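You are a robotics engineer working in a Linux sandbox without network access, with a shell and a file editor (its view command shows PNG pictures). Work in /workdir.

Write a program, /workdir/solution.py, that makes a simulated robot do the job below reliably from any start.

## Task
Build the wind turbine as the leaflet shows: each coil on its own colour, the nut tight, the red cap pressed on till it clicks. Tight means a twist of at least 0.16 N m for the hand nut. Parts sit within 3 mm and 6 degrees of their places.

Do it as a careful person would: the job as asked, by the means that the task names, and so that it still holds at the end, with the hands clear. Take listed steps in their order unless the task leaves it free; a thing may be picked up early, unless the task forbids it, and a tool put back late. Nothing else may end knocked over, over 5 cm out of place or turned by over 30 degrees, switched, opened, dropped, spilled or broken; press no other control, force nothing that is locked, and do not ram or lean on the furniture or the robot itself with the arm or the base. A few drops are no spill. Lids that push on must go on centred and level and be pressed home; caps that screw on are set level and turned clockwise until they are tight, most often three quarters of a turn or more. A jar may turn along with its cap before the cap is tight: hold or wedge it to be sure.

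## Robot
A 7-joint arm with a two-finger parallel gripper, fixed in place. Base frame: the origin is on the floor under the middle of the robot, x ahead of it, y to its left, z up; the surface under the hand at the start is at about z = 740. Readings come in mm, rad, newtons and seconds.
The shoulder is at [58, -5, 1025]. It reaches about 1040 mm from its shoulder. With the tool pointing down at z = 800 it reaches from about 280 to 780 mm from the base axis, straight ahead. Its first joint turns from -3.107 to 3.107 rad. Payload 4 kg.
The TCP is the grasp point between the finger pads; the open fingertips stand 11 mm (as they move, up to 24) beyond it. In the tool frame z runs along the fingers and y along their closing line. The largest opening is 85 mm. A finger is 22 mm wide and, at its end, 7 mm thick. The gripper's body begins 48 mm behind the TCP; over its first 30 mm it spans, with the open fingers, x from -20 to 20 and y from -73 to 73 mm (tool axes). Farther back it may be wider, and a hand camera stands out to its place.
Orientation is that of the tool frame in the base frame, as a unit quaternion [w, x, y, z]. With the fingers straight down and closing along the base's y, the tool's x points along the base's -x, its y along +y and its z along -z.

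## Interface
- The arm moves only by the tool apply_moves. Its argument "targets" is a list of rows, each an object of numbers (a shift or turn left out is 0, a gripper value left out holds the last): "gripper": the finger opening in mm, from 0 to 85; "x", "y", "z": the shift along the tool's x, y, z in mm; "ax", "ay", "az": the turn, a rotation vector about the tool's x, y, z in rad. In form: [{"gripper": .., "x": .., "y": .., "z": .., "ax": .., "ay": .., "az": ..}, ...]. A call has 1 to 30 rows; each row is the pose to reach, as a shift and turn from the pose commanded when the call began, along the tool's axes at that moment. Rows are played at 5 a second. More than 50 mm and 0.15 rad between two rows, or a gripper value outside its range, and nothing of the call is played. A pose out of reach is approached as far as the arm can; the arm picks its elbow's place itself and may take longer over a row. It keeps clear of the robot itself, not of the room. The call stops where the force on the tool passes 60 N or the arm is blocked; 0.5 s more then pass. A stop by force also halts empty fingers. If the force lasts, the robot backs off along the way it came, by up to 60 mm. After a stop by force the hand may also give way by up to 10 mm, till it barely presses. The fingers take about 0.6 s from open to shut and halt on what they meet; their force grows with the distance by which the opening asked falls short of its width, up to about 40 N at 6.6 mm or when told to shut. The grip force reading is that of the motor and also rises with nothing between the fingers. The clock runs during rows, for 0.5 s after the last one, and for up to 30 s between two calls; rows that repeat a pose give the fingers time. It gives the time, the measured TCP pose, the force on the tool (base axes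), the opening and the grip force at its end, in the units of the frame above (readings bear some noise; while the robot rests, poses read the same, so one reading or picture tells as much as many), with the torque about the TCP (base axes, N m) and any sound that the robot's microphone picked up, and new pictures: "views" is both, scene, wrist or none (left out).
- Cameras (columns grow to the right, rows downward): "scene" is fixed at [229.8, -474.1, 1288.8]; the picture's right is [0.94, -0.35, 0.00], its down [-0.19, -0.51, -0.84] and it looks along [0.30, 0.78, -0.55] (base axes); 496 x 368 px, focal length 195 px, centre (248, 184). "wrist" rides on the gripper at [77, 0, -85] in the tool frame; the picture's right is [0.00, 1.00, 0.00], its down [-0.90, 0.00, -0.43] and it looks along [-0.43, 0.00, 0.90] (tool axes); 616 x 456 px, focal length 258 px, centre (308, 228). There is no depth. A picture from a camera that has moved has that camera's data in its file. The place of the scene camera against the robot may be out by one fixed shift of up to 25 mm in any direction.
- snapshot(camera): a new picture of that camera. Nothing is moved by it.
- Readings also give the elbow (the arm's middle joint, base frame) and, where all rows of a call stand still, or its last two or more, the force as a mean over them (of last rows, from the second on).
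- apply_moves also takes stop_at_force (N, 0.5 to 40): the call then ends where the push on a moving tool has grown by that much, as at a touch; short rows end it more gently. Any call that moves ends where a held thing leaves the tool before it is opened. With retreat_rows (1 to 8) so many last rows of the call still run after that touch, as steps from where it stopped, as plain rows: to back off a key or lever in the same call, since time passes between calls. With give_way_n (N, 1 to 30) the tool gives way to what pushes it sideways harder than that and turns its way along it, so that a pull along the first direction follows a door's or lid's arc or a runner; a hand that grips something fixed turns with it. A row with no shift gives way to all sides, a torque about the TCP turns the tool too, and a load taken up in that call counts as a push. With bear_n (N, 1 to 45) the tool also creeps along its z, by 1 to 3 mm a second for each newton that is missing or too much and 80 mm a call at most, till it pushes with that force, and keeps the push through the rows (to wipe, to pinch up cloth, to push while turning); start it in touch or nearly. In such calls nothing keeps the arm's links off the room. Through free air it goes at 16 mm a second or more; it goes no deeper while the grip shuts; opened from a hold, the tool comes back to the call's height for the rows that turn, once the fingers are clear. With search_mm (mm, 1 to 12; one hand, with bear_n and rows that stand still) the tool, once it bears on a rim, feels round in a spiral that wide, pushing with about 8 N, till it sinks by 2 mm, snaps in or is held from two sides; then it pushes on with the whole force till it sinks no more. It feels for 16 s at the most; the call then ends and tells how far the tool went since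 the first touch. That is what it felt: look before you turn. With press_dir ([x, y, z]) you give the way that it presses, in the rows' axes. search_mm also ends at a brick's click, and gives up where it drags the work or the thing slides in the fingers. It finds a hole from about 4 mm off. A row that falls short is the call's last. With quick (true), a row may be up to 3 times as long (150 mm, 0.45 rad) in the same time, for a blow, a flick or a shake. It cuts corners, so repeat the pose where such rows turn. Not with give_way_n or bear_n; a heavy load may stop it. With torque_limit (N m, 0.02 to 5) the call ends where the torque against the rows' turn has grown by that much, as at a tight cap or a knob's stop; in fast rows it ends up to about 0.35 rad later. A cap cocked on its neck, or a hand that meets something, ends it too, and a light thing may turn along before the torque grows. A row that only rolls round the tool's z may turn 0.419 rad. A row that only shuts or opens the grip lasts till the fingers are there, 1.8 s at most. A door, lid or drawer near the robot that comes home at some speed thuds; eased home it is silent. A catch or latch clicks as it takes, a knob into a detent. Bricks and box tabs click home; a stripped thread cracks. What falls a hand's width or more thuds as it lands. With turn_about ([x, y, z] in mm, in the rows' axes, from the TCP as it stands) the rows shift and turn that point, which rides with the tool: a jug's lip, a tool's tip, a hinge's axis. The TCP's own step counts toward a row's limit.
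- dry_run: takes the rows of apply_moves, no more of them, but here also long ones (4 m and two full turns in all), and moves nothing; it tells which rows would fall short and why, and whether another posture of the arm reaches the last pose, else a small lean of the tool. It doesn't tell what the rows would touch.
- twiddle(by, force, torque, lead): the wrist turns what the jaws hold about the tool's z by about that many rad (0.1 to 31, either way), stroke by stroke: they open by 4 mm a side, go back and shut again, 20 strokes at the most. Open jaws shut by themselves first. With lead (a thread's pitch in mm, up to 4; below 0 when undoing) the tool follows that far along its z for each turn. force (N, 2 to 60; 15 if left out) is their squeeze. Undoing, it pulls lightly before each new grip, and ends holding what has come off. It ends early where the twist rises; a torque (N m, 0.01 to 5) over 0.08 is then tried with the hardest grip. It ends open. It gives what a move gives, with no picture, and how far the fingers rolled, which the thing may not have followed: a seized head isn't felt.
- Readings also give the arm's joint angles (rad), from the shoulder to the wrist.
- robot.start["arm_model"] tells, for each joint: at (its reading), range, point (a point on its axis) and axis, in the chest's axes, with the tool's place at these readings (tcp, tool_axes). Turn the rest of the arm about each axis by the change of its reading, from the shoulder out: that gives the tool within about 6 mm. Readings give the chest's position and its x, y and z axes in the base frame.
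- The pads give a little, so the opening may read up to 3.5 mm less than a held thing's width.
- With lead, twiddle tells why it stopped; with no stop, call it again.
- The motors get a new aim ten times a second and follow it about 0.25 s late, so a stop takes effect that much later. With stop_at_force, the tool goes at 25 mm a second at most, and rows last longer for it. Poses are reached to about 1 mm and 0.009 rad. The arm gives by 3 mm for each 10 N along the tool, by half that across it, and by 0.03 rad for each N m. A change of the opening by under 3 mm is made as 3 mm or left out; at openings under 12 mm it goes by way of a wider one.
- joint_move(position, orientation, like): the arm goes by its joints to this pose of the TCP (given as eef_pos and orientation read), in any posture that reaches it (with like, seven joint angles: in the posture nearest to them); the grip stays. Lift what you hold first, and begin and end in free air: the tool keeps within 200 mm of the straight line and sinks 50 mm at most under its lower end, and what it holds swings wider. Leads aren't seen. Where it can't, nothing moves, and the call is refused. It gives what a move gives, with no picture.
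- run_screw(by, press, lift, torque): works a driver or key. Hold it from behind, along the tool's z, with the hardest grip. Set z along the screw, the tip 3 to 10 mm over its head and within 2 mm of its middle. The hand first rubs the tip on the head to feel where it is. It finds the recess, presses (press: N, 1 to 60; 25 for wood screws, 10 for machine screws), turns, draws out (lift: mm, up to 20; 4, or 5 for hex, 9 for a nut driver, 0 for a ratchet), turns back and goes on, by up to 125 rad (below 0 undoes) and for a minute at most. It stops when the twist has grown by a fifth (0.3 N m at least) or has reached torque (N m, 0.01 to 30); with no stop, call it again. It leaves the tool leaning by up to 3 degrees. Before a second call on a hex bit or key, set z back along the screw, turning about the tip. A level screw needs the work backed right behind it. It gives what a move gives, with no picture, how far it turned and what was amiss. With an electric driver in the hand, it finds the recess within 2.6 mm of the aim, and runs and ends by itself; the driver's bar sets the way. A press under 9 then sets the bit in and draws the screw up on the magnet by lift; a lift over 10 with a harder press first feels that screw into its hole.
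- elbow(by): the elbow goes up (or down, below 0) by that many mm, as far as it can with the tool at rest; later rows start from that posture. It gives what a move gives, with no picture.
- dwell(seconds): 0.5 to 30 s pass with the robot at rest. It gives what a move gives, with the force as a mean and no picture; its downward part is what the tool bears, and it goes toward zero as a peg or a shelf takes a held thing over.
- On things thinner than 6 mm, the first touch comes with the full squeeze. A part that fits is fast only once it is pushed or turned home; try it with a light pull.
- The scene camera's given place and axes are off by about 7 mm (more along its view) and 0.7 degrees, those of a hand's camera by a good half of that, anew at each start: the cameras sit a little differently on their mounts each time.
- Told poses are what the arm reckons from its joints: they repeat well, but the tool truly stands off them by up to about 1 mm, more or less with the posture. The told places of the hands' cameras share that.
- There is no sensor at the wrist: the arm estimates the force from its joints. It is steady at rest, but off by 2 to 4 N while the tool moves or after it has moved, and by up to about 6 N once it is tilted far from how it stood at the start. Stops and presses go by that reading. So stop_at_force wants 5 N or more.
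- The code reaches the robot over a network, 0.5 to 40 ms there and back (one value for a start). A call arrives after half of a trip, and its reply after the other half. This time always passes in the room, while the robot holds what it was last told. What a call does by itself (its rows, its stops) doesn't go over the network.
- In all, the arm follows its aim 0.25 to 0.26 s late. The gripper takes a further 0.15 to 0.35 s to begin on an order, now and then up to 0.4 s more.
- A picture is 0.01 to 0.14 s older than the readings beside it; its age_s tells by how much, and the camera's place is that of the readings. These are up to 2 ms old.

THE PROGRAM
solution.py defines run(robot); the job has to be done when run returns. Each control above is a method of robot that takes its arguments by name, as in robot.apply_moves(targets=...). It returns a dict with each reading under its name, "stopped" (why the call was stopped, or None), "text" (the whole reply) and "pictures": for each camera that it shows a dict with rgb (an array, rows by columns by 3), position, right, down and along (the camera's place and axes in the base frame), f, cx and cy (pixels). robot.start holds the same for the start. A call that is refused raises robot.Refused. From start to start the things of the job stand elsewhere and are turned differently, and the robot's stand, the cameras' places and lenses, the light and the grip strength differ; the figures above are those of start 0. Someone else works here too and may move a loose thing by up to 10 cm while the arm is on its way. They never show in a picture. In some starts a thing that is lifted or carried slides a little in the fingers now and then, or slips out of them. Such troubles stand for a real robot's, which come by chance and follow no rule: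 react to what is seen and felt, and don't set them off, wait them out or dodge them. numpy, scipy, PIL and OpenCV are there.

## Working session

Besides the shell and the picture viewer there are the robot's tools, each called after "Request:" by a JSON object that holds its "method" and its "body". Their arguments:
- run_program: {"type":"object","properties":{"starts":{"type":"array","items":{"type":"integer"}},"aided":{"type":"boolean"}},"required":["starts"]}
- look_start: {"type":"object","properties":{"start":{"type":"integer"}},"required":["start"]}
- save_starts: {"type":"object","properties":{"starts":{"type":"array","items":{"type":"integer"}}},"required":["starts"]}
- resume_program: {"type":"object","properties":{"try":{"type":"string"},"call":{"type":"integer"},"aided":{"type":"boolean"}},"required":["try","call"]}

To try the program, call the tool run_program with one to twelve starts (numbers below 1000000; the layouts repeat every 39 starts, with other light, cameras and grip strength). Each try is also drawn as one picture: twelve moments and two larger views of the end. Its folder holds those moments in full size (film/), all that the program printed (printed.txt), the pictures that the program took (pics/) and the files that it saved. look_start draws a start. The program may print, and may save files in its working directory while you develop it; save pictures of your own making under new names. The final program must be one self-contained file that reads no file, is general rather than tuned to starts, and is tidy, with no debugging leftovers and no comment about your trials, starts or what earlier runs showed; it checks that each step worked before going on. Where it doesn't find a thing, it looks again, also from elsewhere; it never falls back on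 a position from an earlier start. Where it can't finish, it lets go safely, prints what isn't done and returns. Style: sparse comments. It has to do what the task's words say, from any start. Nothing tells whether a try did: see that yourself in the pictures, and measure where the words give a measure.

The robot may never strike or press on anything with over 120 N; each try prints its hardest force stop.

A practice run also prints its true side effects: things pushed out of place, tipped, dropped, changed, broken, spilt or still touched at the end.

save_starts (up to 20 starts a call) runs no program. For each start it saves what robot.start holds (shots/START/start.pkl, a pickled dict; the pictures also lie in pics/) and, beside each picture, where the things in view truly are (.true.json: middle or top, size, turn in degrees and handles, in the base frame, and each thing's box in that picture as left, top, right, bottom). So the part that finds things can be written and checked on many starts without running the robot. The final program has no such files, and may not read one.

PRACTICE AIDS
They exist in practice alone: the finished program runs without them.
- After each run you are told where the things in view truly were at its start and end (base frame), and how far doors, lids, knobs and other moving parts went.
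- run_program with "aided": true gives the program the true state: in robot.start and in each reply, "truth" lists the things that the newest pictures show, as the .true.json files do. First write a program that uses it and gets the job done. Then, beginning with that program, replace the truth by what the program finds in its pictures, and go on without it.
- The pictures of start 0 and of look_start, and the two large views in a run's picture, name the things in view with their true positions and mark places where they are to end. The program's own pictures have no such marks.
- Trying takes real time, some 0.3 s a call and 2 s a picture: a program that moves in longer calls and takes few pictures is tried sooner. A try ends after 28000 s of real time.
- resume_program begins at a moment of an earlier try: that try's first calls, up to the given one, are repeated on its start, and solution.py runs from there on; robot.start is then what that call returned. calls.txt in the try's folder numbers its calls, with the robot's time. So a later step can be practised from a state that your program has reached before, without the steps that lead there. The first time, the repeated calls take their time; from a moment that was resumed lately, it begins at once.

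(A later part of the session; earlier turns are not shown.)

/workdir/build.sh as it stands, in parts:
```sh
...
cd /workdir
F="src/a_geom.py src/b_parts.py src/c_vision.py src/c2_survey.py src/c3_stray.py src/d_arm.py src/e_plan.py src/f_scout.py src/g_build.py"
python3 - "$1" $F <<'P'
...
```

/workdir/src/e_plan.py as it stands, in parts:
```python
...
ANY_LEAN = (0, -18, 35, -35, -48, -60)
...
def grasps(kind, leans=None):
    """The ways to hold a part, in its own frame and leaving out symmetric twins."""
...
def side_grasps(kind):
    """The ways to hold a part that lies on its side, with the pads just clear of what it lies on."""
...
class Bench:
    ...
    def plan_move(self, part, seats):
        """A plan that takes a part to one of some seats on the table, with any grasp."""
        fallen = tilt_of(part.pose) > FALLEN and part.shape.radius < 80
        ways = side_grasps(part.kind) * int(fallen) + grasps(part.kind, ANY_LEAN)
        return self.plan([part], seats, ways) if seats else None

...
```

```bash
cd /workdir && cat src/g_build.py src/z_debug.py
```

```text
# ---------------------------------------------------------------- building

PITCH, SWING, TIGHT = 1.25, 155 * DEG, 0.25
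# How far over its seat a part may come to rest before it is screwed or pressed home.
STANDOFF = {"nut": 13.0, "cap": 5.0}
# Tries at a seat: a small turn, and whether to feel round for the hole.
TRIES = ((0, False), (0, True), (0, True), (2, True), (-2, True))


class Builder(Scout):
    def __init__(self, robot):
        super().__init__(robot)
        self.grasp, self.faults = None, []

    def holding(self):
        return -3.5 < self.arm.opening - self.grasp.width < 2.5

    def pick(self, plan):
        arm, (part, grasp, tool, _) = self.arm, plan
        self.target, part.pose = part, tool @ inv(grasp.hold)
        self.travel(raised(tool, CRUISE), grasp.opening)
        views = [self.look()]
        self.sight(part, views, 6)
        arm.line(raised(part.pose @ grasp.hold, 30), rest=1, step=15)
        self.sight(part, views + [self.look()], 1)
        tool = part.pose @ grasp.hold
        if not arm.line(tool, 4, stop_at_force=8):
            if arm.pose[2, 3] > tool[2, 3] + 2.5:
                arm.rise(CRUISE)
                raise Trouble(f"the fingers met something beside the {part.kind}")
            arm.rise(2.5)
            grasp = grasp._replace(hold=inv(part.pose) @ arm.aim)
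        self.grasp = grasp
        arm.grip(grasp.width - 8)
        log("   grip", arm.opening, arm.reply["grip_force"], arm.force)  #dbg
        if not self.holding():
            arm.grip(grasp.opening)
            arm.rise(CRUISE)
            raise Trouble(f"the {part.kind} is not between the fingers")
        self.held, self.in_hand = part, inv(grasp.hold)
        view = self.picture()
        fit = refine([view], part.shape, part.pose, self.bench.besides(part), (1, 1, 0.5, 0, 0, 0.05))
        log("   taken", pose_error(inv(view.tool) @ fit.pose, self.in_hand), round(fit.quality, 2), fit.count)  #dbg
        if fit.quality > 0.45:
            self.in_hand = inv(view.tool) @ fit.pose
        if not arm.rise(CRUISE, step=18):
            raise Trouble(f"the {part.kind} did not come up")

    def check_hold(self, view):
        """Makes sure that the part is still held, and measures it anew if it has slid."""
        part = self.held
        if not self.holding():
            raise Trouble(f"the {part.kind} slipped out")
        axes = rot(UP * heading(view.tool)[0])

        def measure(span, turn, freedom):
            guess = search([view], part.shape, part.pose, (), span, turn, axes=axes[:, [2, 0, 1]])
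            return better(*(refine([view], part.shape, pose, (), freedom, axes=axes) for pose in (part.pose, guess)))

        # One view can hardly tell a tilt or a shift from a slide, and it is the slide that weight favours.
        fit = measure((12, 0), 0, (0, 0.3, 1.5, 0, 0, 0))
        if part.shape.radius > 20:
            fit = better(fit, measure((12, 4), 12 * DEG, (1.5, 0.5, 1.5, 0.01, 0.04, 0.02)))
        change = inv(part.pose) @ fit.pose
        moved = max(np.linalg.norm(change[:3, 3]), 30 * np.linalg.norm(rotvec(change[:3, :3])))
        log("   hold", pose_error(inv(view.tool) @ fit.pose, self.in_hand), round(fit.quality, 2), fit.count, self.arm.opening, "SLID" * int(moved > 1 and fit.quality > 0.5))  #dbg
        if moved > 1 and fit.quality > 0.5:
            part.pose, self.in_hand = fit.pose, inv(view.tool) @ fit.pose

    def goal(self, seat):
        return seat.pose @ inv(self.in_hand)

    def standoff(self, seat):
        """How far the held part's foot is over its seat."""
        pose = self.arm.pose @ self.in_hand
        return pose[2, 3] - seat.pose[2, 3] + 25 * max(tilt_of(inv(seat.pose) @ pose) - DEG, 0)

    def line_up(self, seat):
        """Measures the part in the hand, and the stack below it."""
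        self.check_hold(self.watch_stack() if seat.parent else self.look())
        if seat.parent and tilt_of(self.grasp.hold @ self.in_hand) > 6 * DEG:
            raise Trouble(f"the {seat.kind} has tilted in the fingers")

    def insert(self, seat):
        """Lowers the held part into a seat, trying again where it meets a rim."""
        arm, entry, limit = self.arm, self.bench.entry_height(seat), STANDOFF.get(seat.kind, 4.0)
        height = entry - 6
        for turn, feel in TRIES:
            self.line_up(seat)
            checkpoint(self, "over the seat of " + seat.kind)  #dbg
            goal = seat.pose @ flat([0, 0, 0], turn * DEG) @ inv(self.in_hand)
            goal = shifted(goal, INJECT(seat, turn, feel))  #dbg
            arm.line(raised(goal, height))
            arm.line(raised(goal, -0.5), 2.5 if height < 50 else 4, stop_at_force=8)
            if feel and self.standoff(seat) > limit:
                arm.bear(8, search_mm=3.5)
                arm.line(raised(arm.aim, -self.standoff(seat) - 0.5), 3, stop_at_force=8)
            log("   down", round(self.standoff(seat), 2), arm.force, pose_error(arm.pose, goal))  #dbg
            self.check_hold(self.picture())
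            if self.standoff(seat) < limit:
                return
            height = min(self.standoff(seat) + 6, entry - 6)
            arm.rise(height + 6 - self.standoff(seat), step=5)
        raise Trouble(f"the {seat.kind} did not go down")

    def place(self, seat):
        arm, part, entry = self.arm, self.held, self.bench.entry_height(seat)
        self.travel(raised(self.goal(seat), entry))
        try:
            self.insert(seat)
        except Trouble:
            arm.rise(max(entry - self.standoff(seat), 0), step=5, stop_at_force=25)
            raise
        if seat.parent and part.kind == "nut":
            self.screw(self.standoff(seat))
        if seat.parent and part.kind == "cap":
            self.press()
        arm.grip(self.grasp.width + 8)
        part.pose, self.held = seat.pose, None
        arm.line(backed(arm.aim) if seat.on_shaft else raised(arm.aim, 50), 15)
        views = [self.look()]
        if not (self.seated(seat, views, part) or seat.parent and self.track(views, 8) and self.seated(seat, views, part)):
            self.bench.things.remove(part)
            raise Trouble(f"the {part.kind} is not in its place")
        if seat.parent:
            self.bench.add_to_stack(part)

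    def screw(self, left):
        """Runs the nut down in long strokes, then tightens it."""
        arm, width = self.arm, self.grasp.width
        for _ in range(14):
            by = to_state(arm.aim)[3] + SWING
            angle, done = arm.roll(by, width - 8, PITCH * by / (2 * np.pi), torque_limit=TIGHT)
            left -= PITCH * angle / (2 * np.pi)
            log("   left", left)  #dbg
            if left < (-1.0 if done else 2.5):
                break
            if not done:
                left -= PITCH * arm.roll(-0.6, width - 8)[0] / (2 * np.pi)
            arm.roll(to_state(arm.aim)[3] - SWING, width + 9)
        checkpoint(self, "run down")  #dbg
        for _ in range(3):
            arm.settle(arm.robot.twiddle(by=4, lead=PITCH, torque=TIGHT, force=20))
            log(arm.reply["text"].split("chest axes")[1][55:].replace("\n", " | "), arm.reply["wrist_torque"])  #dbg
            if "rose to the torque" in (arm.reply["stopped"] or ""):
                return
        self.faults.append("the nut may not be tight")

    def press(self):
        """Presses the cap home, with the fingertips on its top if the grip alone does not do it."""
        arm = self.arm
        if "snap" not in arm.heard:
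            arm.bear(18)
        if "snap" not in arm.heard:
            arm.grip(self.grasp.width + 8)
            arm.rise(32, step=10)
            arm.grip(0)
            arm.line(raised(arm.aim, -22), 2.5, stop_at_force=8)
            arm.bear(45)
            if "snap" not in arm.heard:
                arm.rise(-54 * GIVE, step=2)
                arm.rise(54 * GIVE)
            arm.rise(8)
        if "snap" not in arm.heard:
            self.faults.append("the cap was not heard to click")

    def pull_base(self, tool, shift):
        """Draws the base nearer by its shaft, since the nut and the cap need the hand upright over it."""
        arm, bench = self.arm, self.bench
        log("PULL", shift)  #dbg
        before = bench.things[0].at
        self.travel(backed(tool), 30)
        if not self.track([self.look()], 3) or self.stale:
            raise Trouble("something has been moved")
        tool = shifted(tool, bench.things[0].at - before)
        if arm.line(tool, 5, stop_at_force=8):
            arm.grip(0)
            arm.line(shifted(tool, shift + UP), 4, stop_at_force=30)
            log("   pulled", arm.opening, arm.force, arm.reply["wrist_torque"])  #dbg
            bench.move_stack(frame((arm.pose - tool)[:3, 3] * [1, 1, 0]))
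            arm.rise(-1)
            arm.grip(30)
        arm.line(backed(arm.aim), 15)
        if not self.track([self.picture()], 6):
            raise Trouble("the base is not where it was drawn to")

    def advance(self, seats):
        plan, self.arm.heard = self.bench.next_plan(seats), ""
        if isinstance(plan, Pull):
            return self.pull_base(*plan)
        if plan.seat.parent and plan.part.kind.endswith("disc"):
            # The disc will hide the stack.
            self.travel(raised(plan.seat.pose @ plan.grasp.hold, self.bench.entry_height(plan.seat)), 85)
            self.watch_stack()
        self.pick(plan)
        self.place(plan.seat)

    def free_hand(self):
        """Sets a part that is still held down on the table."""
        if self.held and self.holding():
            seats, tools, costs = self.bench.rate_places(
                self.bench.free_seats(self.held), inv(self.in_hand), self.grasp, self.held)
            costs += 0.1 * rows_between(to_state(self.arm.aim), to_state(tools))
            if not np.isfinite(costs.min()):
                raise Trouble(f"there is no room to set the {self.held.kind} down")
            self.place(seats[costs.argmin()])
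        elif self.held:
            self.bench.things.remove(self.held)
            self.held = None

    def take_stock(self):
        """Surveys the table; parts that are not on it may be in their seats, or have fallen."""
        bench, near = self.bench, (self.target.at if self.target else SHOULDER)
        chart = self.survey()
        for seat in bench.open_seats():
            if bench.missing(bench.things)[seat.kind] and self.seated(seat, chart.best_views(seat.pose[:3, 3])):
                bench.add_to_stack(Thing(seat.kind, seat.pose))
        self.hunt(chart, near)
        bench.set_clutter(*chart.clutter(bench.things))
        self.stale = False

    def build(self):
        """Works through the leaflet; gives up after several rounds in a row that add no part."""
        bench, setbacks, best = self.bench, 0, 0
        if resumed(self):  #dbg
            bench, self.unfold = self.bench, lambda: None  #dbg
        self.unfold()
        while setbacks < 14:
            try:
                self.free_hand()
                if self.stale:
                    self.take_stock()
                seats = bench.open_seats()
                if not seats:
                    return
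                checkpoint(self, "before " + seats[0].kind)  #dbg
                if seats[0].kind == STOP_AT: return  #dbg
                self.advance(seats)
            except (Trouble, self.arm.robot.Refused) as trouble:
                log("TROUBLE", trouble)  #dbg
                self.stale, last = True, trouble
                self.back_off()
            setbacks, best = (0, len(bench.stack())) if len(bench.stack()) > best else (setbacks + 1, best)
        self.faults.append(f"stopped, since {last}" if self.stale else "stopped without headway")

    def finish(self):
        """Lets go, and takes the hand clear of everything."""
        try:
            self.free_hand()
            self.travel(frame([380, 0, self.bench.table + 330], attitude(0, 0)))
        except (Trouble, self.arm.robot.Refused) as trouble:
            self.faults.append(f"the hand is not parked, since {trouble}")


def run(robot):
    builder = Builder(robot)
    builder.build()
    builder.finish()
    left = [f"{n} x {kind}" for kind, n in builder.bench.missing(builder.bench.stack()).items() if n]
    if left:
        builder.faults.append("not built in: " + ", ".join(left))
    print("Not done: " + "; ".join(builder.faults) if builder.faults else "The turbine is built.")


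# ---- development tail
import glob, os, pickle, time
from PIL import Image
np.set_printoptions(suppress=True, precision=2, linewidth=220)
_T0 = time.time()
_CALLS = [0, 0.0]
STOP_AT = None
INJECT = lambda seat, turn, feel: np.zeros(3)


def log(*a):
    with open("log.txt", "a") as f:
        print(f"[{_CALLS[0]} {_CALLS[1]:.0f}s {time.time() - _T0:.0f}r]", *a, file=f)


def pose_error(a, b):
    return np.r_[a[:3, 3] - b[:3, 3], rotvec(a[:3, :3] @ b[:3, :3].T) / DEG].round(2).tolist()


class Spy:
    def __init__(self, robot):
        self._r, self.start, self.last = robot, robot.start, robot.start

    def __getattr__(self, name):
        f = getattr(self._r, name)
        if not callable(f) or isinstance(f, type):
            return f

        def call(**k):
            _CALLS[0] += 1
            r = self.last = f(**k)
            _CALLS[1] = r.get("clock", _CALLS[1])
            with open("replies.txt", "a") as o:
                print(_CALLS[0], name, {a: (len(b) if a == "targets" else b) for a, b in k.items()}, r["text"].replace("\n", " | "), file=o)
            return r
        return call


def dump(b):
    T = b.bench.things
    return dict(things=[(t.kind, t.pose.copy(), t.built) for t in T], table=b.bench.table, clutter=None if b.bench.clutter is None else b.bench.clutter.data.astype(np.float32),
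                bare=None if b.bench.bare is None else np.packbits(b.bench.bare), mount=b.mount, gains=b.gains, aim=b.arm.aim, bias=b.arm.bias, calls=_CALLS[0],
                held=None if b.held is None else (T.index(b.held), b.in_hand, tuple(b.grasp)))


def restore(b, d):
    b.bench = Bench(d["table"])
    for k, p, built in d["things"]:
        t = Thing(k, p); t.built = built; b.bench.things.append(t)
    b.bench.clutter = cKDTree(d["clutter"]); b.bench.bare = np.unpackbits(d["bare"]).reshape(CELLS) > 0
    b.mount, b.gains, b.calibrated, b.stale = d["mount"], d["gains"], True, False
    b.arm.aim, b.arm.bias = d["aim"], d["bias"]
    if d["held"]:
        b.held, b.in_hand, b.grasp = b.bench.things[d["held"][0]], d["held"][1], Grasp(*d["held"][2])


def _key(r):
    return "/workdir/states/%.1f_%.0f_%.0f_%.0f.pkl" % (r["clock"], *r["eef_pos"])


def checkpoint(b, what):
    log("CHECKPOINT", what)
    pickle.dump(dump(b), open(_key(b.arm.robot.last), "wb"))
    if not os.path.exists("first.pkl"):
        pickle.dump(dump(b), open("first.pkl", "wb"))


def keep(b, view, picture):
    d = dict(picture={k: v for k, v in picture.items() if k != "rgb"}, opening=view.opening, mount=b.mount, gains=b.gains,
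             things=[(t.kind, t.pose.copy(), t.built) for t in b.bench.things], truth=b.arm.reply.get("truth"),
             held=None if b.held is None else (b.bench.things.index(b.held), b.in_hand),
             png=cv2.imencode(".png", picture["rgb"])[1])
    pickle.dump(d, open("view%04d.pkl" % _CALLS[0], "wb"))


def resumed(b):
    r = b.arm.robot.start
    if r["clock"] < 1:
        return False
    files = glob.glob("/workdir/states/*.pkl")
    f = min(files, key=lambda f: np.abs(np.array(list(map(float, os.path.basename(f)[:-4].split("_")))) - [r["clock"], *r["eef_pos"]]).sum())
    d = pickle.load(open(f, "rb"))
    restore(b, d); _CALLS[0] = d["calls"]
    log("resumed from", f, r["clock"], r["eef_pos"])
    return True


_run = run


def run(robot):
    try:
        _run(Spy(robot))
    except BaseException:
        import traceback
        log(traceback.format_exc())
        raise
    finally:
        import resource
        log("rss MB", resource.getrusage(resource.RUSAGE_SELF).ru_maxrss // 1024, "cpu", round(time.process_time()))
```

```bash
cd /workdir && for f in lib.py t2.py t5.py t6.py t7.py t8.py t9.py t10.py exp_drop.py ev.sh lg.sh; do echo "=== $f"; cat $f; done; ls runs; nproc; free -m
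```

```text
=== lib.py
import pickle,sys,time,os,glob
exec(''.join(open(f'/workdir/src/{n}.py').read()+'\n' for n in ('a_geom','b_parts','c_vision','c2_survey','c3_stray','d_arm','e_plan','f_scout','g_build','z_debug')))
def log(*a): print(*a)
class Dummy: pass
def load_state(f):
    b=Builder.__new__(Builder); b.arm=Dummy(); b.held=None; restore(b,pickle.load(open(f,'rb'))); return b
def load_view(run,n):
    d=pickle.load(open(f'/workdir/runs/{run}/view{n:04d}.pkl','rb'))
    p=dict(d['picture'],rgb=cv2.imdecode(d['png'],1)); v=View(p,d['opening'],d['mount'],d['gains']); v.raw=p['rgb']
    T=[]
    for k,P,bu in d['things']:
        t=Thing(k,P); t.built=bu; T.append(t)
    return v,T,d
def overlay(v,things,others=None,box=None,k=2):
    im=cv2.resize(v.raw,None,fx=k,fy=k,interpolation=cv2.INTER_CUBIC)
    for t in things:
        pts,_,_,_=v.edges(t.shape,t.pose,[o for o in (others or things) if o is not t])
        for u in (v.project(carry(t.pose,pts))+.5)*k-.5: cv2.circle(im,tuple((u*16).astype(int).tolist()),12,(0,255,0),-1,cv2.LINE_AA,4)
    if box: im=im[box[1]*k:box[3]*k,box[0]*k:box[2]*k]
    return im
def show(ims,cols=2,name='v/a.png'):
    h=max(i.shape[0] for i in ims); w=max(i.shape[1] for i in ims)
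    ims=[np.pad(i,((0,h-i.shape[0]),(0,w-i.shape[1]),(0,0))) for i in ims]
    while len(ims)%cols: ims.append(ims[0]*0)
    Image.fromarray(np.vstack([np.hstack(ims[i:i+cols]) for i in range(0,len(ims),cols)])).save('/workdir/'+name)
=== t2.py
# planning-only dry run over saved layouts
from lib import *
import builtins
import lib; lib.log=lambda *a: None
last=[]; RT=[]
def dry(bench,name):
    t0=time.process_time(); notes=[]; aim=frame([400,0,1040],attitude(0,0)); rows=0; worst=0
    def go(goal,opening,held=None,in_hand=None):
        nonlocal aim,rows
        sp=hand_spheres(round(opening))
        if held: h=held.shape.spheres(); sp=np.vstack([sp,np.c_[carry(in_hand,h[:,:3]),h[:,3]]])
        last[:]=[bench,aim,goal,sp,bench.besides(held)]
        t=time.process_time(); rows+=len(bench.route(aim,goal,sp,bench.besides(held))); aim=goal; RT.append(time.process_time()-t)
    for it in range(40):
        seats=bench.open_seats()
        if not seats: break
        kind=seats[0].kind; parts=bench.loose(kind); base=bench.things[0]
        try:
            plan=bench.next_plan(seats)
            if isinstance(plan,Pull):
                p=plan; notes.append(f'pull{np.linalg.norm(p[1]):.0f}@{it}'); go(backed(p[0]),30); bench.move_stack(frame(p[1])); aim=shifted(aim,p[1]); continue
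            if not plan.seat.parent: notes.append(f'{kind}: move {plan.part.kind} {round(gap(plan.part.at,SHOULDER))} lean {round(heading(plan.tool)[1]/DEG)}')
            part,g,tool,seat=plan
            go(raised(tool,CRUISE),g.opening); go(raised(seat.pose@g.hold,bench.entry_height(seat)),g.width,part,inv(g.hold))
            part.pose=seat.pose; aim=backed(seat.pose@g.hold) if seat.on_shaft else raised(seat.pose@g.hold,50)
            if seat.parent: bench.add_to_stack(part)
        except Trouble as e: notes.append(f'FAIL {kind} {e}'); pickle.dump((last[0].table,last[0].clutter.data,last[1:4],[(t.kind,t.pose,t.built) for t in last[4]]),open(f'v/fail_{name}.pkl','wb')); break
    try: go(frame([380,0,1070],attitude(0,0)),30)
    except Trouble as e: notes.append('park FAIL')
    print(name,len(bench.stack()),'rows',rows,'cpu',round(time.process_time()-t0),'route',round(sum(RT)),round(max(RT),1),notes,RT.clear() or '',flush=True)
for f in sys.argv[1:]:
    if f.endswith('first.pkl'): dry(load_state(f).bench,f.split('/')[1])
    else:
        out,truth=pickle.load(open(f,'rb'))
        vs=[View(c,o,np.zeros(6),np.ones(3)) for c,o in out]; g=white_balance(vs,740)
        for v in vs: v.tint(g)
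        ch=Chart(vs,740); base=ch.find({'base':1},[],0.2)[0]; base.built=True
        m,base.pose,e=calibrate(ch.best_views(base.at,5),base.pose,np.zeros(6),0)
        for v in vs: v.remount(m)
        ch=Chart(vs,740); B=Bench(740); B.things=[base]+ch.find(B.missing([base]),[base]); B.set_clutter(*ch.clutter(B.things))
        b=Dummy(); b.bench=B; b.mount=m; b.gains=g; b.arm=Dummy(); b.arm.aim=b.arm.bias=np.eye(4); b.held=None
        pickle.dump(dump(b),open(f.replace('survey','first'),'wb')); dry(B,f.split('/')[1])
=== t5.py
# collects the survey picture sets of earlier runs
from lib import *
import re
sets=[]
for r in sorted(glob.glob('runs/01[6-9]*')+glob.glob('runs/0[2-9]*')):
    run=r.split('/')[1]
    ns=sorted(int(f[-8:-4]) for f in glob.glob(r+'/view*.pkl'))
    if not os.path.exists(r+'/log.txt'): continue
    for line in open(r+'/log.txt'):
        m=re.match(r'\[(\d+) .*SURVEY',line)
        if not m: continue
        c=int(m[1]); S=[]
        for n in [n for n in ns if c-40<n<=c][::-1]:
            d=pickle.load(open(f'{r}/view{n:04d}.pkl','rb'))
            p=d['picture']; T=frame(p['position'],np.c_[p['right'],p['down'],p['along']])@inv(LENS)
            if abs(T[2,3]-1040)<4 and abs(heading(T)[0])<0.05 and heading(T)[1]<-0.3: S.append(n)
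            elif S: break
        nxt=[n for n in ns if n>c]
        if S and nxt: sets.append((run,S[::-1],nxt[0]))
pickle.dump(sets,open('v/sets.pkl','wb'))
for s in sets: print(s[0],len(s[1]),s[1][0],s[2])
=== t6.py
from lib import *
sets=pickle.load(open('v/sets.pkl','rb'))
def load_set(run,S,nxt):
    _,T,d=load_view(run,nxt); V=[]
    for n in S:
        v,_,dd=load_view(run,n); v.tint(d['gains']/dd['gains']); v.remount(d['mount']); V.append(v)
    return V,T
if __name__=='__main__':
  for run,S,nxt in sets[int(sys.argv[1])::2]:
    if len(S)<8: continue
    V,T=load_set(run,S,nxt); stack=[t for t in T if t.built]; t0=time.process_time()
    ch=Chart(V,stack[0].at[2],stack[1:]); F=ch.find(Bench.missing(stack),stack)
    low={}
    for t in F: low[t.kind.split()[-1]]=min(low.get(t.kind.split()[-1],9),round(float(t.merit),2))
    new=[(t.kind,t.at.round().tolist()) for t in F if not any(u.kind==t.kind and gap(u.at,t.at)<4 for u in T)]
    print(run,S[0],{k:n for k,n in Bench.missing(stack+F).items() if n},low,new,round(time.process_time()-t0),flush=True)
=== t7.py
from lib import *
import re
for r in sorted(glob.glob('runs/018*'))[int(sys.argv[1])::2]:
    run=r.split('/')[1]
    for line in open(r+'/log.txt'):
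        m=re.match(r'\[(\d+) .*   hold (.*)',line)
        if not m: continue
        v,T,d=load_view(run,int(m[1]))
        if not d['held']: continue
        b=Builder.__new__(Builder); b.arm=Dummy(); b.arm.opening=0; b.holding=lambda:True
        b.held=T[d['held'][0]]; b.in_hand=d['held'][1]; b.held.pose=v.tool@b.in_hand
        out=[]
        import lib; lib.log=lambda *a: out.append(a)
        b.check_hold(v)
        if 'SLID' in line or out[0][-1] or out[0][2]<0.6: print(run,m[1],b.held.kind,'|',m[2],'|',*out[0][1:],flush=True)
=== t8.py
from lib import *
import re
def closes(run):
    ns=sorted(int(f[-8:-4]) for f in glob.glob(f'runs/{run}/view*.pkl')); last=0; out=[]; ov=[]
    for line in open(f'runs/{run}/log.txt'):
        m=re.match(r'\[(\d+) .*\] (CHECKPOINT all|OVERVIEW|CLOSE)(.*)',line)
        if not m: continue
        c=int(m[1]); S=[n for n in ns if last<n<=c]; last=c
        if m[2]=='OVERVIEW': ov.append(S)
        if m[2]=='CLOSE':
            k,a=m[3].split('['); out.append((k.strip(),np.array(a.strip(' ]\n').split(),float),S))
    return ov,out
if __name__=='__main__':
    ims=[]
    for run in sys.argv[1:]:
        for kind,at,S in closes(run)[1]:
            if not S: continue
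            v,T,d=load_view(run,S[0]); u=v.project(at+UP*10).astype(int)
            im=np.pad(v.raw,((200,200),(200,200),(0,0)))[u[1]+110:u[1]+290,u[0]+110:u[0]+290]
            im=cv2.resize(im,(256,256),interpolation=cv2.INTER_CUBIC); cv2.putText(im,run[9:]+' '+kind,(2,14),0,.5,(0,255,0)); ims.append(im)
    show(ims,6)
=== t9.py
from t8 import *
def prep(run,k=0):
    ov,cl=closes(run); V=[load_view(run,n) for n in ov[k]]; T=V[0][1]; V=[v[0] for v in V]
    return V,T,cl,load_state(f'runs/{run}/first.pkl').bench
if __name__=='__main__':
  for run in sys.argv[1:]:
    V,T,cl,B=prep(run); stack=[t for t in T if t.built]; t0=time.process_time()
    ch=Chart(V,B.table); F=ch.find(Bench.missing(stack),stack); things=stack+F
    new=[t for t in F if not any(u.kind==t.kind and gap(u.at,t.at)<4 for u in B.things)]
    print(run,'new',[(t.kind,t.at.round().tolist(),round(float(t.merit),2)) for t in new],flush=True)
    out={}
    for kind,n in Bench.missing(things).items():
        if not n: continue
        t0=time.process_time(); S=suspects(ch,kind,things,B.bare); out[kind]=S[:12]
        print(' ',kind,n,[c[1][:2].round().tolist() for c in cl if c[0]==kind],round(time.process_time()-t0),'s')
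        print('     ',*[f'{m:.2f}{carry(p,UP*SHAPES[kind].height/2).round()}{round(tilt_of(p)/DEG)}' for m,p in S[:n+3]],flush=True)
    pickle.dump(([(t.kind,t.pose,t.built,t in new) for t in things],out),open(f'v/sus_{run}.pkl','wb'))
=== t10.py
from t9 import *
ims=[]
for run in sys.argv[2:]:
    _,cl=closes(run); tt,S=pickle.load(open(f'v/sus_{run}.pkl','rb')); things=[]; jobs=[]
    for k,P,b,new in tt:
        t=Thing(k,P); t.built=b; things.append(t)
        if new: jobs.append((k,P,t))
    for kind,L in S.items(): jobs+=[(kind,p,None) for m,p in L[:KIT[kind]//2+3]]
    seen=[]
    for kind,P,me in jobs:
        mid=carry(P,UP*SHAPES[kind].height/2); c=min(cl,key=lambda c:gap(c[1],mid))
        if gap(c[1],mid)>60 or not c[2] or any(k==kind and gap(m,mid)<12 for k,m in seen): continue
        seen.append((kind,mid))
        vs=[load_view(run,n)[0] for n in c[2]]; t0=time.process_time(); others=[t for t in things if t is not me]
        f=fit_stray(vs,kind,P,others); t=Thing(kind,f.pose)
        up=refine(vs,t.shape,search(vs,t.shape,P,others,4),others).quality if me else 0
        print(run[9:],kind,len(vs),'q',round(f.quality,2),f.count,'up',round(up,2),carry(f.pose,UP*t.shape.height/2).round(1),'tilt',round(tilt_of(f.pose)/DEG),'low',round(t.cylinders()[:,3].min(),1),round(time.process_time()-t0),'s',flush=True)
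        v=vs[0]; u=v.project(mid).astype(int); r=int(v.f*(t.shape.radius*1.7+8)/np.linalg.norm(mid-v.eye))
        im=np.pad(overlay(v,[t],others,k=4),((800,800),(800,800),(0,0)))[4*(u[1]-r)+800:4*(u[1]+r)+800,4*(u[0]-r)+800:4*(u[0]+r)+800]
        im=cv2.resize(im,(240,240),interpolation=cv2.INTER_AREA); cv2.putText(im,f'{run[9:]} {kind} {f.quality:.2f}',(2,14),0,.5,(255,0,255)); ims.append(im)
show(ims,6,sys.argv[1])
=== exp_drop.py


def experiment(b):
    arm = b.arm
    rng = np.random.default_rng(int(abs(arm.robot.start["eef_pos"][1]) * 10))
    b.unfold()
    for _ in range(3):
        try:
            b.take_stock(); break
        except Trouble as e:
            log("TROUBLE", e)
    bench = b.bench
    done, spots = [], []
    kinds = ["scoop", "scoop", "scoop", "cap", "nut", "bush", "bearing"] + [c + " coil" for c in COLOURS]
    for kind in kinds:
        try:
            parts = [t for t in bench.loose(kind) if t not in done]
            lay = rng.random() < 0.75
            on = rng.random() < (0.25 if kind != "scoop" else 0.15)
            best = None
            for g in grasps(kind, (35,) if lay else None):
                for part in parts:
                    tools = twins(part.shape, part.pose) @ g.hold
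                    c = bench.rate_picks(tools, g, bench.besides(part)) + g.cost
                    if np.isfinite(c.min()) and (best is None or c.min() < best[0]):
                        best = (c.min(), part, g, tools[c.argmin()])
            if not best:
                log("no pick", kind); continue
            _, part, g, tool = best
            b.stale = False
            b.pick(Plan(part, g, tool, None))
            hull = part.shape.spheres()
            sp = np.vstack([hand_spheres(int(g.width + 10)), np.c_[carry(b.in_hand, hull[:, :3]), hull[:, 3]]])
            plates = [t for t in bench.things if t.shape.radius > 80]
            seats = bench.free_seats(part)
            for k in range(3000):
                if on and k < 1500:
                    p = plates[rng.integers(len(plates))]
                    at = p.at + polar(rng.uniform(30, 80), rng.uniform(0, 6.3), 34 if p.kind == "base" else 20)
                else:
                    at = seats[rng.integers(len(seats))].pose[:3, 3] + polar(rng.uniform(0, 10), rng.uniform(0, 6.3))
                lean = -rng.uniform(45, 58) if lay else heading(tool)[1] / DEG + rng.uniform(-30, 30)
                T = frame(at + UP * 50, attitude(rng.uniform(-3.14, 3.14), lean * DEG))
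                T = raised(T, at[2] + (rng.uniform(3, 12) if lay else rng.uniform(60, 100)) - lowest(T[None], sp)[0])
                if posture(T[:3, 3], T[:3, :3])[1] > 0.15 and min(bench.clearance(np.array([T, raised(T, 40), raised(T, 80)]), sp, bench.besides(part))) > 4 and posture(raised(T, 80)[:3, 3], T[:3, :3])[1] > 0.1:
                    break
            b.travel(raised(T, 40))
            arm.line(T, 10, stop_at_force=8)
            b.picture()
            arm.grip(g.width + 14)
            log("DROP", kind, "lay" if lay else "drop", "plate" if on and k < 1500 else "table", T[:3, 3], round(lean))
            arm.rise(60)
            part.pose, b.held = flat(np.r_[T[:2, 3], at[2]]), None
            b.doubted.append(part.at); done.append(part); spots.append(part.at)
        except Trouble as e:
            log("TROUBLE", e)
            if b.held:
                arm.grip(60); bench.things.remove(b.held); b.held = None
    checkpoint(b, "all dropped")
    for _ in range(2):
        b.overview()
        log("OVERVIEW done")
    for part in done:
        try:
            b.close_views(part.at + polar(40, np.arange(6), 10), ((0, -25), (90, 0), (-90, 0)))
            log("CLOSE", part.kind, part.at)
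        except Trouble as e:
            log("TROUBLE", e)


_run = lambda robot: experiment(Builder(robot))
=== ev.sh
#!/bin/bash
for r in "$@"; do echo "== $r"; grep -E "TROUBLE|SHORT|DOUBT|SLID|HEARD|PULL|rss|SURVEY| bear |down " $r/log.txt | grep -vE "down -?[01]\.|rose to the torque" | sed -E 's/stopped in row/row/; s/the force on the tool changed.*/force/; s/; the commanded.*//; s/ [0-9]+s ([0-9]+r)\]/]/; s/\{.search_mm.: 3.5\}/S/' | cut -c1-100; done
=== lg.sh
#!/bin/bash
R=${1:-$(ls -d /workdir/runs/* | tail -1)}; echo $R; grep -vE ' pic |^chest|  ->| elbow |CHECKPOINT over' $R/log.txt | cut -c1-170
002_start3
003_start0
004_start0
005_start0
006_start0
007_start0
008_start1
008_start13
008_start2
008_start4
008_start6
008_start8
009_start3
010_start3
011_start3
012_start3
013_start3
014_start3
015_start3
016_start0
016_start10
016_start11
016_start5
016_start7
016_start9
017_start12
017_start14
017_start5
017_start6
017_start8
017_start9
018_start1
018_start13
018_start15
018_start16
018_start17
018_start2
018_start4
019_start0
019_start10
019_start18
019_start19
019_start3
019_start7
2
               total        used        free      shared  buff/cache   available
Mem:            3984         289        3757          13         124        3694
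Swap:              0           0           0
```

```bash
cd /workdir && export OMP_NUM_THREADS=1 && ls runs/*/first.pkl | wc -l && F=($(ls runs/01[89]*/first.pkl)); (timeout 560 python3 t2.py ${F[@]:0:7} > v/o1.txt 2>&1 &) ; timeout 560 python3 t2.py ${F[@]:7} > v/o2.txt 2>&1; sleep 15; cat v/o1.txt v/o2.txt
```

```text
31
018_start1 21 rows 800 cpu 20 route 12 0.9 ['nut: move nut 726 lean -18'] 
018_start13 21 rows 780 cpu 19 route 14 2.1 [] 
018_start15 21 rows 799 cpu 21 route 15 2.3 [] 
018_start16 19 rows 707 cpu 23 route 14 1.7 ['FAIL nut no nut was found'] 
018_start17 21 rows 775 cpu 22 route 14 1.0 ['nut: move nut 840 lean 35'] 
018_start2 21 rows 873 cpu 21 route 12 1.1 ['scoop: move scoop 717 lean -18', 'nut: move nut 852 lean 35', 'cap: move cap 785 lean -18'] 
019_start0 21 rows 939 cpu 21 route 14 1.1 ['yellow coil: move scoop 743 lean -18', 'yellow coil: move yellow coil 556 lean 0', 'yellow coil: move blue coil 829 lean -35'] 
019_start10 21 rows 896 cpu 21 route 13 1.1 ['yellow coil: move bearing 528 lean 0', 'yellow coil: move yellow coil 574 lean 0', 'yellow coil: move bush 563 lean 0'] 
019_start18 21 rows 926 cpu 18 route 11 0.9 ['yellow coil: move scoop 562 lean 0', 'yellow coil: move scoop 538 lean 0', 'yellow coil: move yellow coil 650 lean 0', 'yellow coil: move red coil 478 lean 0'] 
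019_start19 21 rows 816 cpu 24 route 15 1.1 ['yellow coil: move red coil 645 lean 0'] 
<string>:136: RuntimeWarning: invalid value encountered in sqrt
019_start3 12 rows 450 cpu 13 route 8 0.8 ['magnet disc: move magnet disc 652 lean 35', 'FAIL pegged disc no pegged disc was found'] 
019_start7 21 rows 892 cpu 21 route 13 0.9 ['yellow coil: move blue coil 697 lean 0', 'scoop: move scoop 769 lean -18'] 
```

```bash
cd /workdir && export OMP_NUM_THREADS=1 && python3 - <<'E'
import re
p='src/e_plan.py'; s=open(p).read()
s=s.replace("ways = side_grasps(part.kind) * int(fallen) + grasps(part.kind, ANY_LEAN)","ways = (side_grasps(part.kind) if fallen else []) + grasps(part.kind, ANY_LEAN)")
open(p,'w').write(s)
E
(timeout 570 python3 t6.py 0 > v/o1.txt 2>&1 &) ; timeout 570 python3 t6.py 1 > v/o2.txt 2>&1; sleep 5; cat v/o1.txt v/o2.txt | cut -c1-260
```

```text
017_start12 5 {} {'disc': 0.97, 'scoop': 0.85, 'coil': 0.98, 'bearing': 1.0, 'cap': 1.0, 'bush': 0.71, 'nut': 0.98} [] 7
017_start5 5 {} {'disc': 0.98, 'scoop': 0.86, 'coil': 0.98, 'bearing': 1.0, 'cap': 0.95, 'bush': 0.92, 'nut': 0.93} [] 7
017_start5 229 {} {'disc': 0.98, 'scoop': 0.88, 'bearing': 1.0, 'cap': 0.93, 'bush': 0.89, 'nut': 0.92} [] 7
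017_start5 533 {} {'cap': 0.95, 'nut': 0.89} [] 2
017_start8 5 {} {'disc': 0.98, 'scoop': 0.87, 'coil': 0.98, 'bearing': 0.93, 'cap': 0.99, 'bush': 0.89, 'nut': 1.0} [] 7
017_start9 5 {} {'disc': 0.98, 'scoop': 0.85, 'coil': 0.96, 'bearing': 1.0, 'cap': 1.0, 'bush': 0.87, 'nut': 0.95} [] 7
018_start1 77 {} {'disc': 0.98, 'scoop': 0.88, 'coil': 0.98, 'bearing': 1.0, 'cap': 0.97, 'bush': 0.65, 'nut': 0.94} [] 8
018_start13 74 {} {'disc': 0.99, 'scoop': 0.89, 'coil': 0.99, 'bearing': 1.0, 'cap': 1.0, 'bush': 0.69, 'nut': 0.86} [] 9
018_start15 42 {} {'disc': 0.97, 'scoop': 0.9, 'coil': 0.99, 'bearing': 1.0, 'cap': 1.0, 'bush': 0.71, 'nut': 0.86} [('nut', [589.0, -273.0, 739.0])] 8
018_start15 301 {} {'disc': 0.99, 'scoop': 0.83, 'bearing': 1.0, 'cap': 0.99, 'bush': 0.88, 'nut': 0.97} [] 7
018_start16 230 {} {'disc': 0.97, 'scoop': 0.89, 'cap': 1.0, 'bearing': 0.97, 'bush': 0.94, 'nut': 0.87} [('nut', [419.0, -229.0, 740.0])] 8
018_start17 5 {} {'disc': 0.74, 'scoop': 0.88, 'coil': 0.96, 'bearing': 1.0, 'cap': 1.0, 'bush': 0.87, 'nut': 1.0} [] 8
017_start14 5 {} {'disc': 0.98, 'scoop': 0.83, 'coil': 0.94, 'bearing': 0.98, 'cap': 1.0, 'bush': 0.89, 'nut': 0.95} [] 7
017_start6 5 {} {'disc': 0.96, 'scoop': 0.84, 'coil': 0.93, 'bearing': 1.0, 'cap': 0.95, 'bush': 0.87, 'nut': 1.0} [] 7
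017_start8 509 {} {'cap': 1.0} [] 2
018_start1 5 {} {'disc': 0.99, 'scoop': 0.86, 'coil': 0.98, 'bearing': 1.0, 'cap': 0.95, 'bush': 0.9, 'nut': 0.92} [] 7
018_start13 5 {} {'disc': 0.97, 'scoop': 0.89, 'coil': 0.98, 'bearing': 1.0, 'cap': 1.0, 'bush': 0.84, 'nut': 0.94} [] 7
018_start15 5 {} {'disc': 0.98, 'scoop': 0.87, 'coil': 0.97, 'bearing': 1.0, 'cap': 0.99, 'bush': 0.85, 'nut': 0.9} [] 6
018_start15 135 {} {'disc': 0.95, 'scoop': 0.83, 'coil': 1.0, 'bearing': 1.0, 'cap': 1.0, 'bush': 0.93, 'nut': 0.95} [('nut', [589.0, -273.0, 740.0])] 8
018_start16 5 {} {'disc': 0.95, 'scoop': 0.92, 'coil': 1.0, 'bearing': 1.0, 'cap': 1.0, 'bush': 0.95, 'nut': 0.91} [('nut', [419.0, -229.0, 741.0])] 8
018_start16 370 {} {'cap': 0.98, 'nut': 0.92} [] 4
018_start17 76 {} {'disc': 0.79, 'scoop': 0.89, 'coil': 0.98, 'bearing': 1.0, 'cap': 1.0, 'bush': 0.95, 'nut': 0.97} [] 8
018_start4 5 {} {'disc': 0.99, 'scoop': 0.87, 'coil': 0.97, 'bearing': 1.0, 'cap': 0.96, 'bush': 0.89, 'nut': 0.95} [] 8
018_start4 326 {} {'disc': 1.0, 'scoop': 0.94, 'bearing': 1.0, 'cap': 0.99, 'bush': 0.74, 'nut': 0.9} [] 9
018_start4 389 {} {'disc': 0.99, 'scoop': 0.94, 'bearing': 1.0, 'cap': 0.99, 'bush': 0.89, 'nut': 0.79} [] 6
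```

```bash
cd /workdir && export OMP_NUM_THREADS=1; (timeout 570 python3 t7.py 0 > v/o1.txt 2>&1 &) ; timeout 570 python3 t7.py 1 > v/o2.txt 2>&1; sleep 10; cat v/o1.txt v/o2.txt | cut -c1-200
```

```text
018_start1 154 red coil | [0.0, -0.02, -0.08, -0.0, -0.0, -0.0] 0.58 0.58 42 35.3  | [0.0, -0.02, -0.09, -0.0, -0.0, -0.0] 0.57 42 0 
018_start1 313 scoop | [-0.21, 0.03, 0.2, 0.02, -0.29, 0.06] 0.56 0.59 64 5.9  | [0.0, 0.02, 0.33, 0.0, -0.0, -0.0] 0.55 64 0 
018_start1 361 bush | [0.0, 0.0, 0.18, 0.0, 0.0, 0.0] 0.48 0.48 42 21.6  | [0.0, 0.01, 0.15, 0.0, 0.0, 0.0] 0.48 42 0 
018_start1 364 bush | [0.0, -0.01, 0.79, 0.0, 0.0, 0.0] 0.46 0.46 42 21.6  | [0.0, -0.01, 0.79, 0.0, 0.0, 0.0] 0.46 42 0 
018_start1 401 nut | [-0.0, -0.02, -0.2, 0.0, -0.0, -0.0] 0.52 0.52 44 30.5  | [-0.0, -0.01, -0.2, 0.0, -0.0, -0.0] 0.53 44 0 
018_start1 433 cap | [-0.0, -0.0, 0.12, -0.0, 0.0, 0.0] 0.58 0.61 34 21.6  | [-0.0, -0.01, 0.14, -0.0, 0.0, 0.0] 0.58 34 0 
018_start1 441 cap | [-0.0, -0.01, 0.23, -0.0, 0.0, 0.0] 0.35 0.16 34 21.6  | [-0.0, -0.02, 0.17, -0.0, 0.0, 0.0] 0.35 34 0 
018_start15 69 yellow coil | [0.06, -0.04, 0.19, -0.0, 0.0, -0.0] 0.58 0.58 44 34.9  | [0.06, -0.04, 0.17, -0.0, 0.0, -0.0] 0.58 44 0 
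018_start15 192 red coil | [0.0, 0.03, 0.03, -0.0, -0.0, -0.0] 0.55 0.55 44 34.9  | [0.0, 0.04, 0.01, -0.0, -0.0, -0.0] 0.57 44 0 
018_start15 259 scoop | [1.27, -0.3, 1.25, -0.23, 0.03, -0.72] 0.74 0.77 54 6.1 SLID | [0.01, -0.12, 5.23, -0.0, -0.0, -0.0] 0.78 62 0 SLID
018_start15 270 scoop | [-0.76, 0.38, 0.59, -0.31, -1.15, -0.33] 0.69 0.64 60 6.1 SLID | [-0.02, 0.09, -0.81, -0.0, 0.0, -0.0] 0.56 54 0 
018_start15 284 scoop | [0.99, -0.36, 1.09, -0.23, -0.32, -0.92] 0.81 0.78 54 6.1 SLID | [0.01, -0.18, 4.61,018_start4 94 {} {'disc': 0.97, 'scoop': 0.86, 'coil': 0.98, 'bearing': 1.0, 'cap': 0.95, 'b
018_start4 363 {} {'disc': 0.99, 'scoop': 0.9, 'bearing': 1.0, 'cap': 0.98, 'bush': 0.89, 'nut': 0.97} [] 5
0, -0.0, 0.0] 0.43 40 0 
018_start15 436 bush | [0.0, 0.0, 0.65, 0.0, -0.0, 0.0] 0.42 0.39 41 21.1  | [0.0, -0.01, 0.65, 0.0, -0.0, 0.0] 0.41 41 0 
018_start15 452 nut | [0.0, 0.01, -0.29, -0.0, -0.0, 0.0] 0.47 0.49 43 30.4  | [0.0, 0.01, -0.29, -0.0, -0.0, 0.0] 0.5 43 0 
018_start15 484 cap | [-0.01, 0.04, -2.6, 0.0, 0.0, 0.0] 0.89 0.89 34 21.8 SLID | [-0.01, 0.04, -2.61, 0.0, 0.0, 0.0] 0.89 34 0 SLID
018_start15 495 cap | [0.0, -0.0, -0.26, -0.0, 0.0, -0.0] 0.54 0.15 34 21.8  | [0.0, 0.0, -0.26, -0.0, 0.0, -0.0] 0.54 34 0 
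018_start17 154 red coil | [-0.0, -0.02, -0.01, -0.0, 0.0, -0.0] 0.53 0.53 45 35.6  | [-0.01, -0.02, -0.02, -0.0, 0.0, -0.0] 0.53 45 0 
018_start17 277 scoop | [-0.57, 0.16, 0.63, 0.15, -0.14, 0.55] 0.63 0.64 65 6.0  | [-0.0, 0.08, 0.35, -0.0, -0.0, -0.0] 0.56 65 0 
018_start17 358 bush | [-0.0, 0.01, -0.06, -0.0, 0.0, 0.0] 0.32 0.24 41 21.1  | [-0.0, 0.02, -0.07, -0.0, 0.0, 0.0] 0.32 41 0 
018_start17 361 bush | [0.0, 0.06, 0.49, 0.0, -0.0, 0.0] 0.46 0.48 41 21.1  | [0.0, 0.06, 0.48, 0.0, -0.0, 0.0] 0.48 41 0 
018_start17 434 cap | [0.0, 0.03, 0.94, 0.0, 0.0, 0.0] 0.38 0.18 29 21.6  | [0.0, 0.03, 0.97, 0.0, 0.0, 0.0] 0.38 29 0 
018_start4 157 red coil | [-0.0, 0.04, 0.28, 0.0, -0.0, -0.0] 0.6 0.6 36 35.2  | [-0.0, 0.05, 0.3, 0.0, -0.0, -0.0] 0.58 36 0 
018_start4 227 scoop | [0.49, 0.07, 0.31, 0.06, -0.02, -0.09] 0.92 0.92 59 5.9  | [-0.0, 0.14, 1.07, -0.0, -0.0, 0.0] 0.92 60 0 SLID
018_start4 417 scoop | [-0.38, 0.15, 0.42, 0.05, 0.17, 0.3] 0.65 0.63 71 8.4  | [-0.67, 0.16, 0.95, -0.0, -0.0, -0.0] 0.63 71 0 SLID
018_start4 420 scoop | [-0.39, 0.18, 0.32, 0.17, 0.08, 0.2] 0.6 0.59 72 8.4  | [-0.51, 0.18, 0.72, 0.0, 0.0, 0.0] 0.58 71 0 
018_start4 435 scoop | [0.0, 0.1, 5.18, -0.01, -0.15, -0.05] 0.73 0.95 59 5.9 SLID | [-0.02, 0.1, 5.43, -0.0, 0.0, 0.0] 0.92 65 0 SLID
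018_start4 487 bush | [0.0, 0.02, 0.07, -0.0, -0.0, -0.0] 0.37 0.37 42 22.0  | [0.0, 0.01, 0.02, -0.0, -0.0, -0.0] 0.37 42 0 
018_start4 490 bush | [-0.0, -0.0, 0.92, -0.0, -0.0, -0.0] 0.44 0.42 42 22.0  | [-0.0, -0.0, 0.89, -0.0, -0.0, -0.0] 0.44 42 0 
018_start4 506 nut | [0.0, 0.01, 0.0, 0.0, -0.0, 0.0] 0.58 0.56 44 30.8  | [-0.0, 0.01, -0.0, 0.0, -0.0, 0.0] 0.58 44 0 
018_start4 551 cap | [0.0, 0.01, 0.9, 0.0, -0.0, -0.0] 0.39 0.06 31 21.6  | [0.0, 0.02, 0.89, 0.0, -0.0, -0.0] 0.39 31 0 
018_start13 294 scoop | [-0.17, 0.07, 0.14, -0.01, -0.28, 0.1] 0.57 0.57 62 6.1  | [-0.0, 0.04, 0.4, 0.0, 0.0, -0.0] 0.58 63 0 
018_start13 360 bush | [-0.0, 0.05, 0.05, 0.0, -0.0, -0.0] 0.41 0.41 40 21.1  | [0.0, 0.04, -0.0, 0.0, -0.0, -0.0] 0.41 40 0 
018_start13 363 bush | [-0.0, 0.03, 0.92, -0.0, 0.0, 0.0] 0.32 0.25 41 21.1  | [-0.0, 0.03, 0.91, -0.0, 0.0, 0.0] 0.32 41 0 
018_start13 384 nut | [-0.0, 0.01, -0.3, -0.0, 0.0, 0.0] 0.57 0.57 45 31.3  | [-0.0, 0.01, -0.3, -0.0, 0.0, 0.0] 0.58 45 0 
018_start13 416 cap | [0.0, 0.0, 0.72, -0.0, 0.0, -0.0] 0.39 0.35 30 21.8  | [0.0, -0.0, 0.71, -0.0, 0.0, -0.0] 0.39 30 0 
018_start16 166 magnet disc | [3.63, -0.02, 4.72, 0.12, 0.31, 0.38] 0.1 0.89 188 26.0 SLID | [3.47, 0.08, 4.93, 0.0, -0.0, 0.0] 0.76 186 0 SLID
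018_start16 214 scoop | [0.75, -0.14, 1.14, -0.11, -0.4, -0.23] 0.91 0.86 57 6.0 SLID | [-0.01, 0.04, 2.94, -0.0, -0.0, -0.0] 0.96 58 0 SLID
018_start16 225 scoop | [-1.79, 0.01, -0.11, -0.07, -1.84, 0.55] 0.91 0.91 60 6.0 SLID | [-1.79, -0.0, -0.11, -0.05, -1.89, 0.5] 0.91 60 0 SLID
018_start16 362 bush | [0.0, -0.03, 0.1, 0.0, 0.0, 0.0] 0.45 0.45 41 21.2  | [0.0, -0.04, 0.11, 0.0, 0.0, 0.0] 0.45 41 0 
018_start16 365 bush | [0.0, 0.04, 0.55, -0.0, 0.0, 0.0] 0.54 0.54 41 21.2  | [0.0, 0.05, 0.52, -0.0, 0.0, 0.0] 0.54 41 0 
018_start16 411 nut | [-0.0, 0.02, 0.03, -0.0, 0.0, -0.0] 0.58 0.58 45 31.2  | [-0.0, 0.02, 0.03, -0.0, 0.0, -0.0] 0.56 45 0 
018_start16 446 cap | [0.0, 0.03, 0.31, 0.0, 0.0, 0.0] 0.38 0.14 32 22.0  | [0.0, 0.03, 0.31, 0.0, 0.0, 0.0] 0.38 32 0 
018_start2 162 red coil | [-0.01, -0.0, -0.04, 0.0, -0.0, 0.0] 0.55 0.55 44 34.9  | [-0.01, -0.0, -0.04, 0.0, -0.0, 0.0] 0.55 44 0 
018_start2 165 red coil | [0.01, 0.02, 0.03, -0.0, -0.0, 0.0] 0.58 0.58 43 34.9  | [0.0, 0.01, 0.01, -0.0, -0.0, 0.0] 0.58 43 0 
018_start2 198 magnet disc | [3.21, 0.03, 3.33, 0.01, -0.03, 0.17] 0.09 0.82 182 25.9 SLID | [3.2, 0.03, 3.33, 0.01, -0.05, 0.17] 0.83 182 0 SLID
018_start2 371 bearing | [1.52, -0.0, 2.14, 0.0, -0.0, -0.0] 0.18 0.7 56 28.8 SLID | [1.51, -0.0, 2.13, 0.0, -0.0, -0.0] 0.7 56 0 SLID
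018_start2 386 bush | [0.0, 0.04, 0.05, -0.0, -0.0, -0.0] 0.35 0.4 41 21.1  | [0.0, 0.03, 0.06, -0.0, -0.0, -0.0] 0.35 41 0 
018_start2 389 bush | [0.0, -0.1, 1.0, -0.0, 0.0, -0.0] 0.48 0.2 41 21.1  | [0.0, -0.1, 1.0, -0.0, 0.0, -0.0] 0.43 41 0 
018_start2 422 nut | [-0.0, -0.01, -0.29, 0.0, 0.0, 0.0] 0.48 0.57 42 30.1  | [-0.0, -0.01, -0.3, 0.0, 0.0, 0.0] 0.43 42 0 
018_start2 471 cap | [0.0, -0.02, 0.68, -0.0, 0.0, -0.0] 0.38 0.14 32 22.1  | [0.0, -0.02, 0.7, -0.0, 0.0, -0.0] 0.36 33 0 
```

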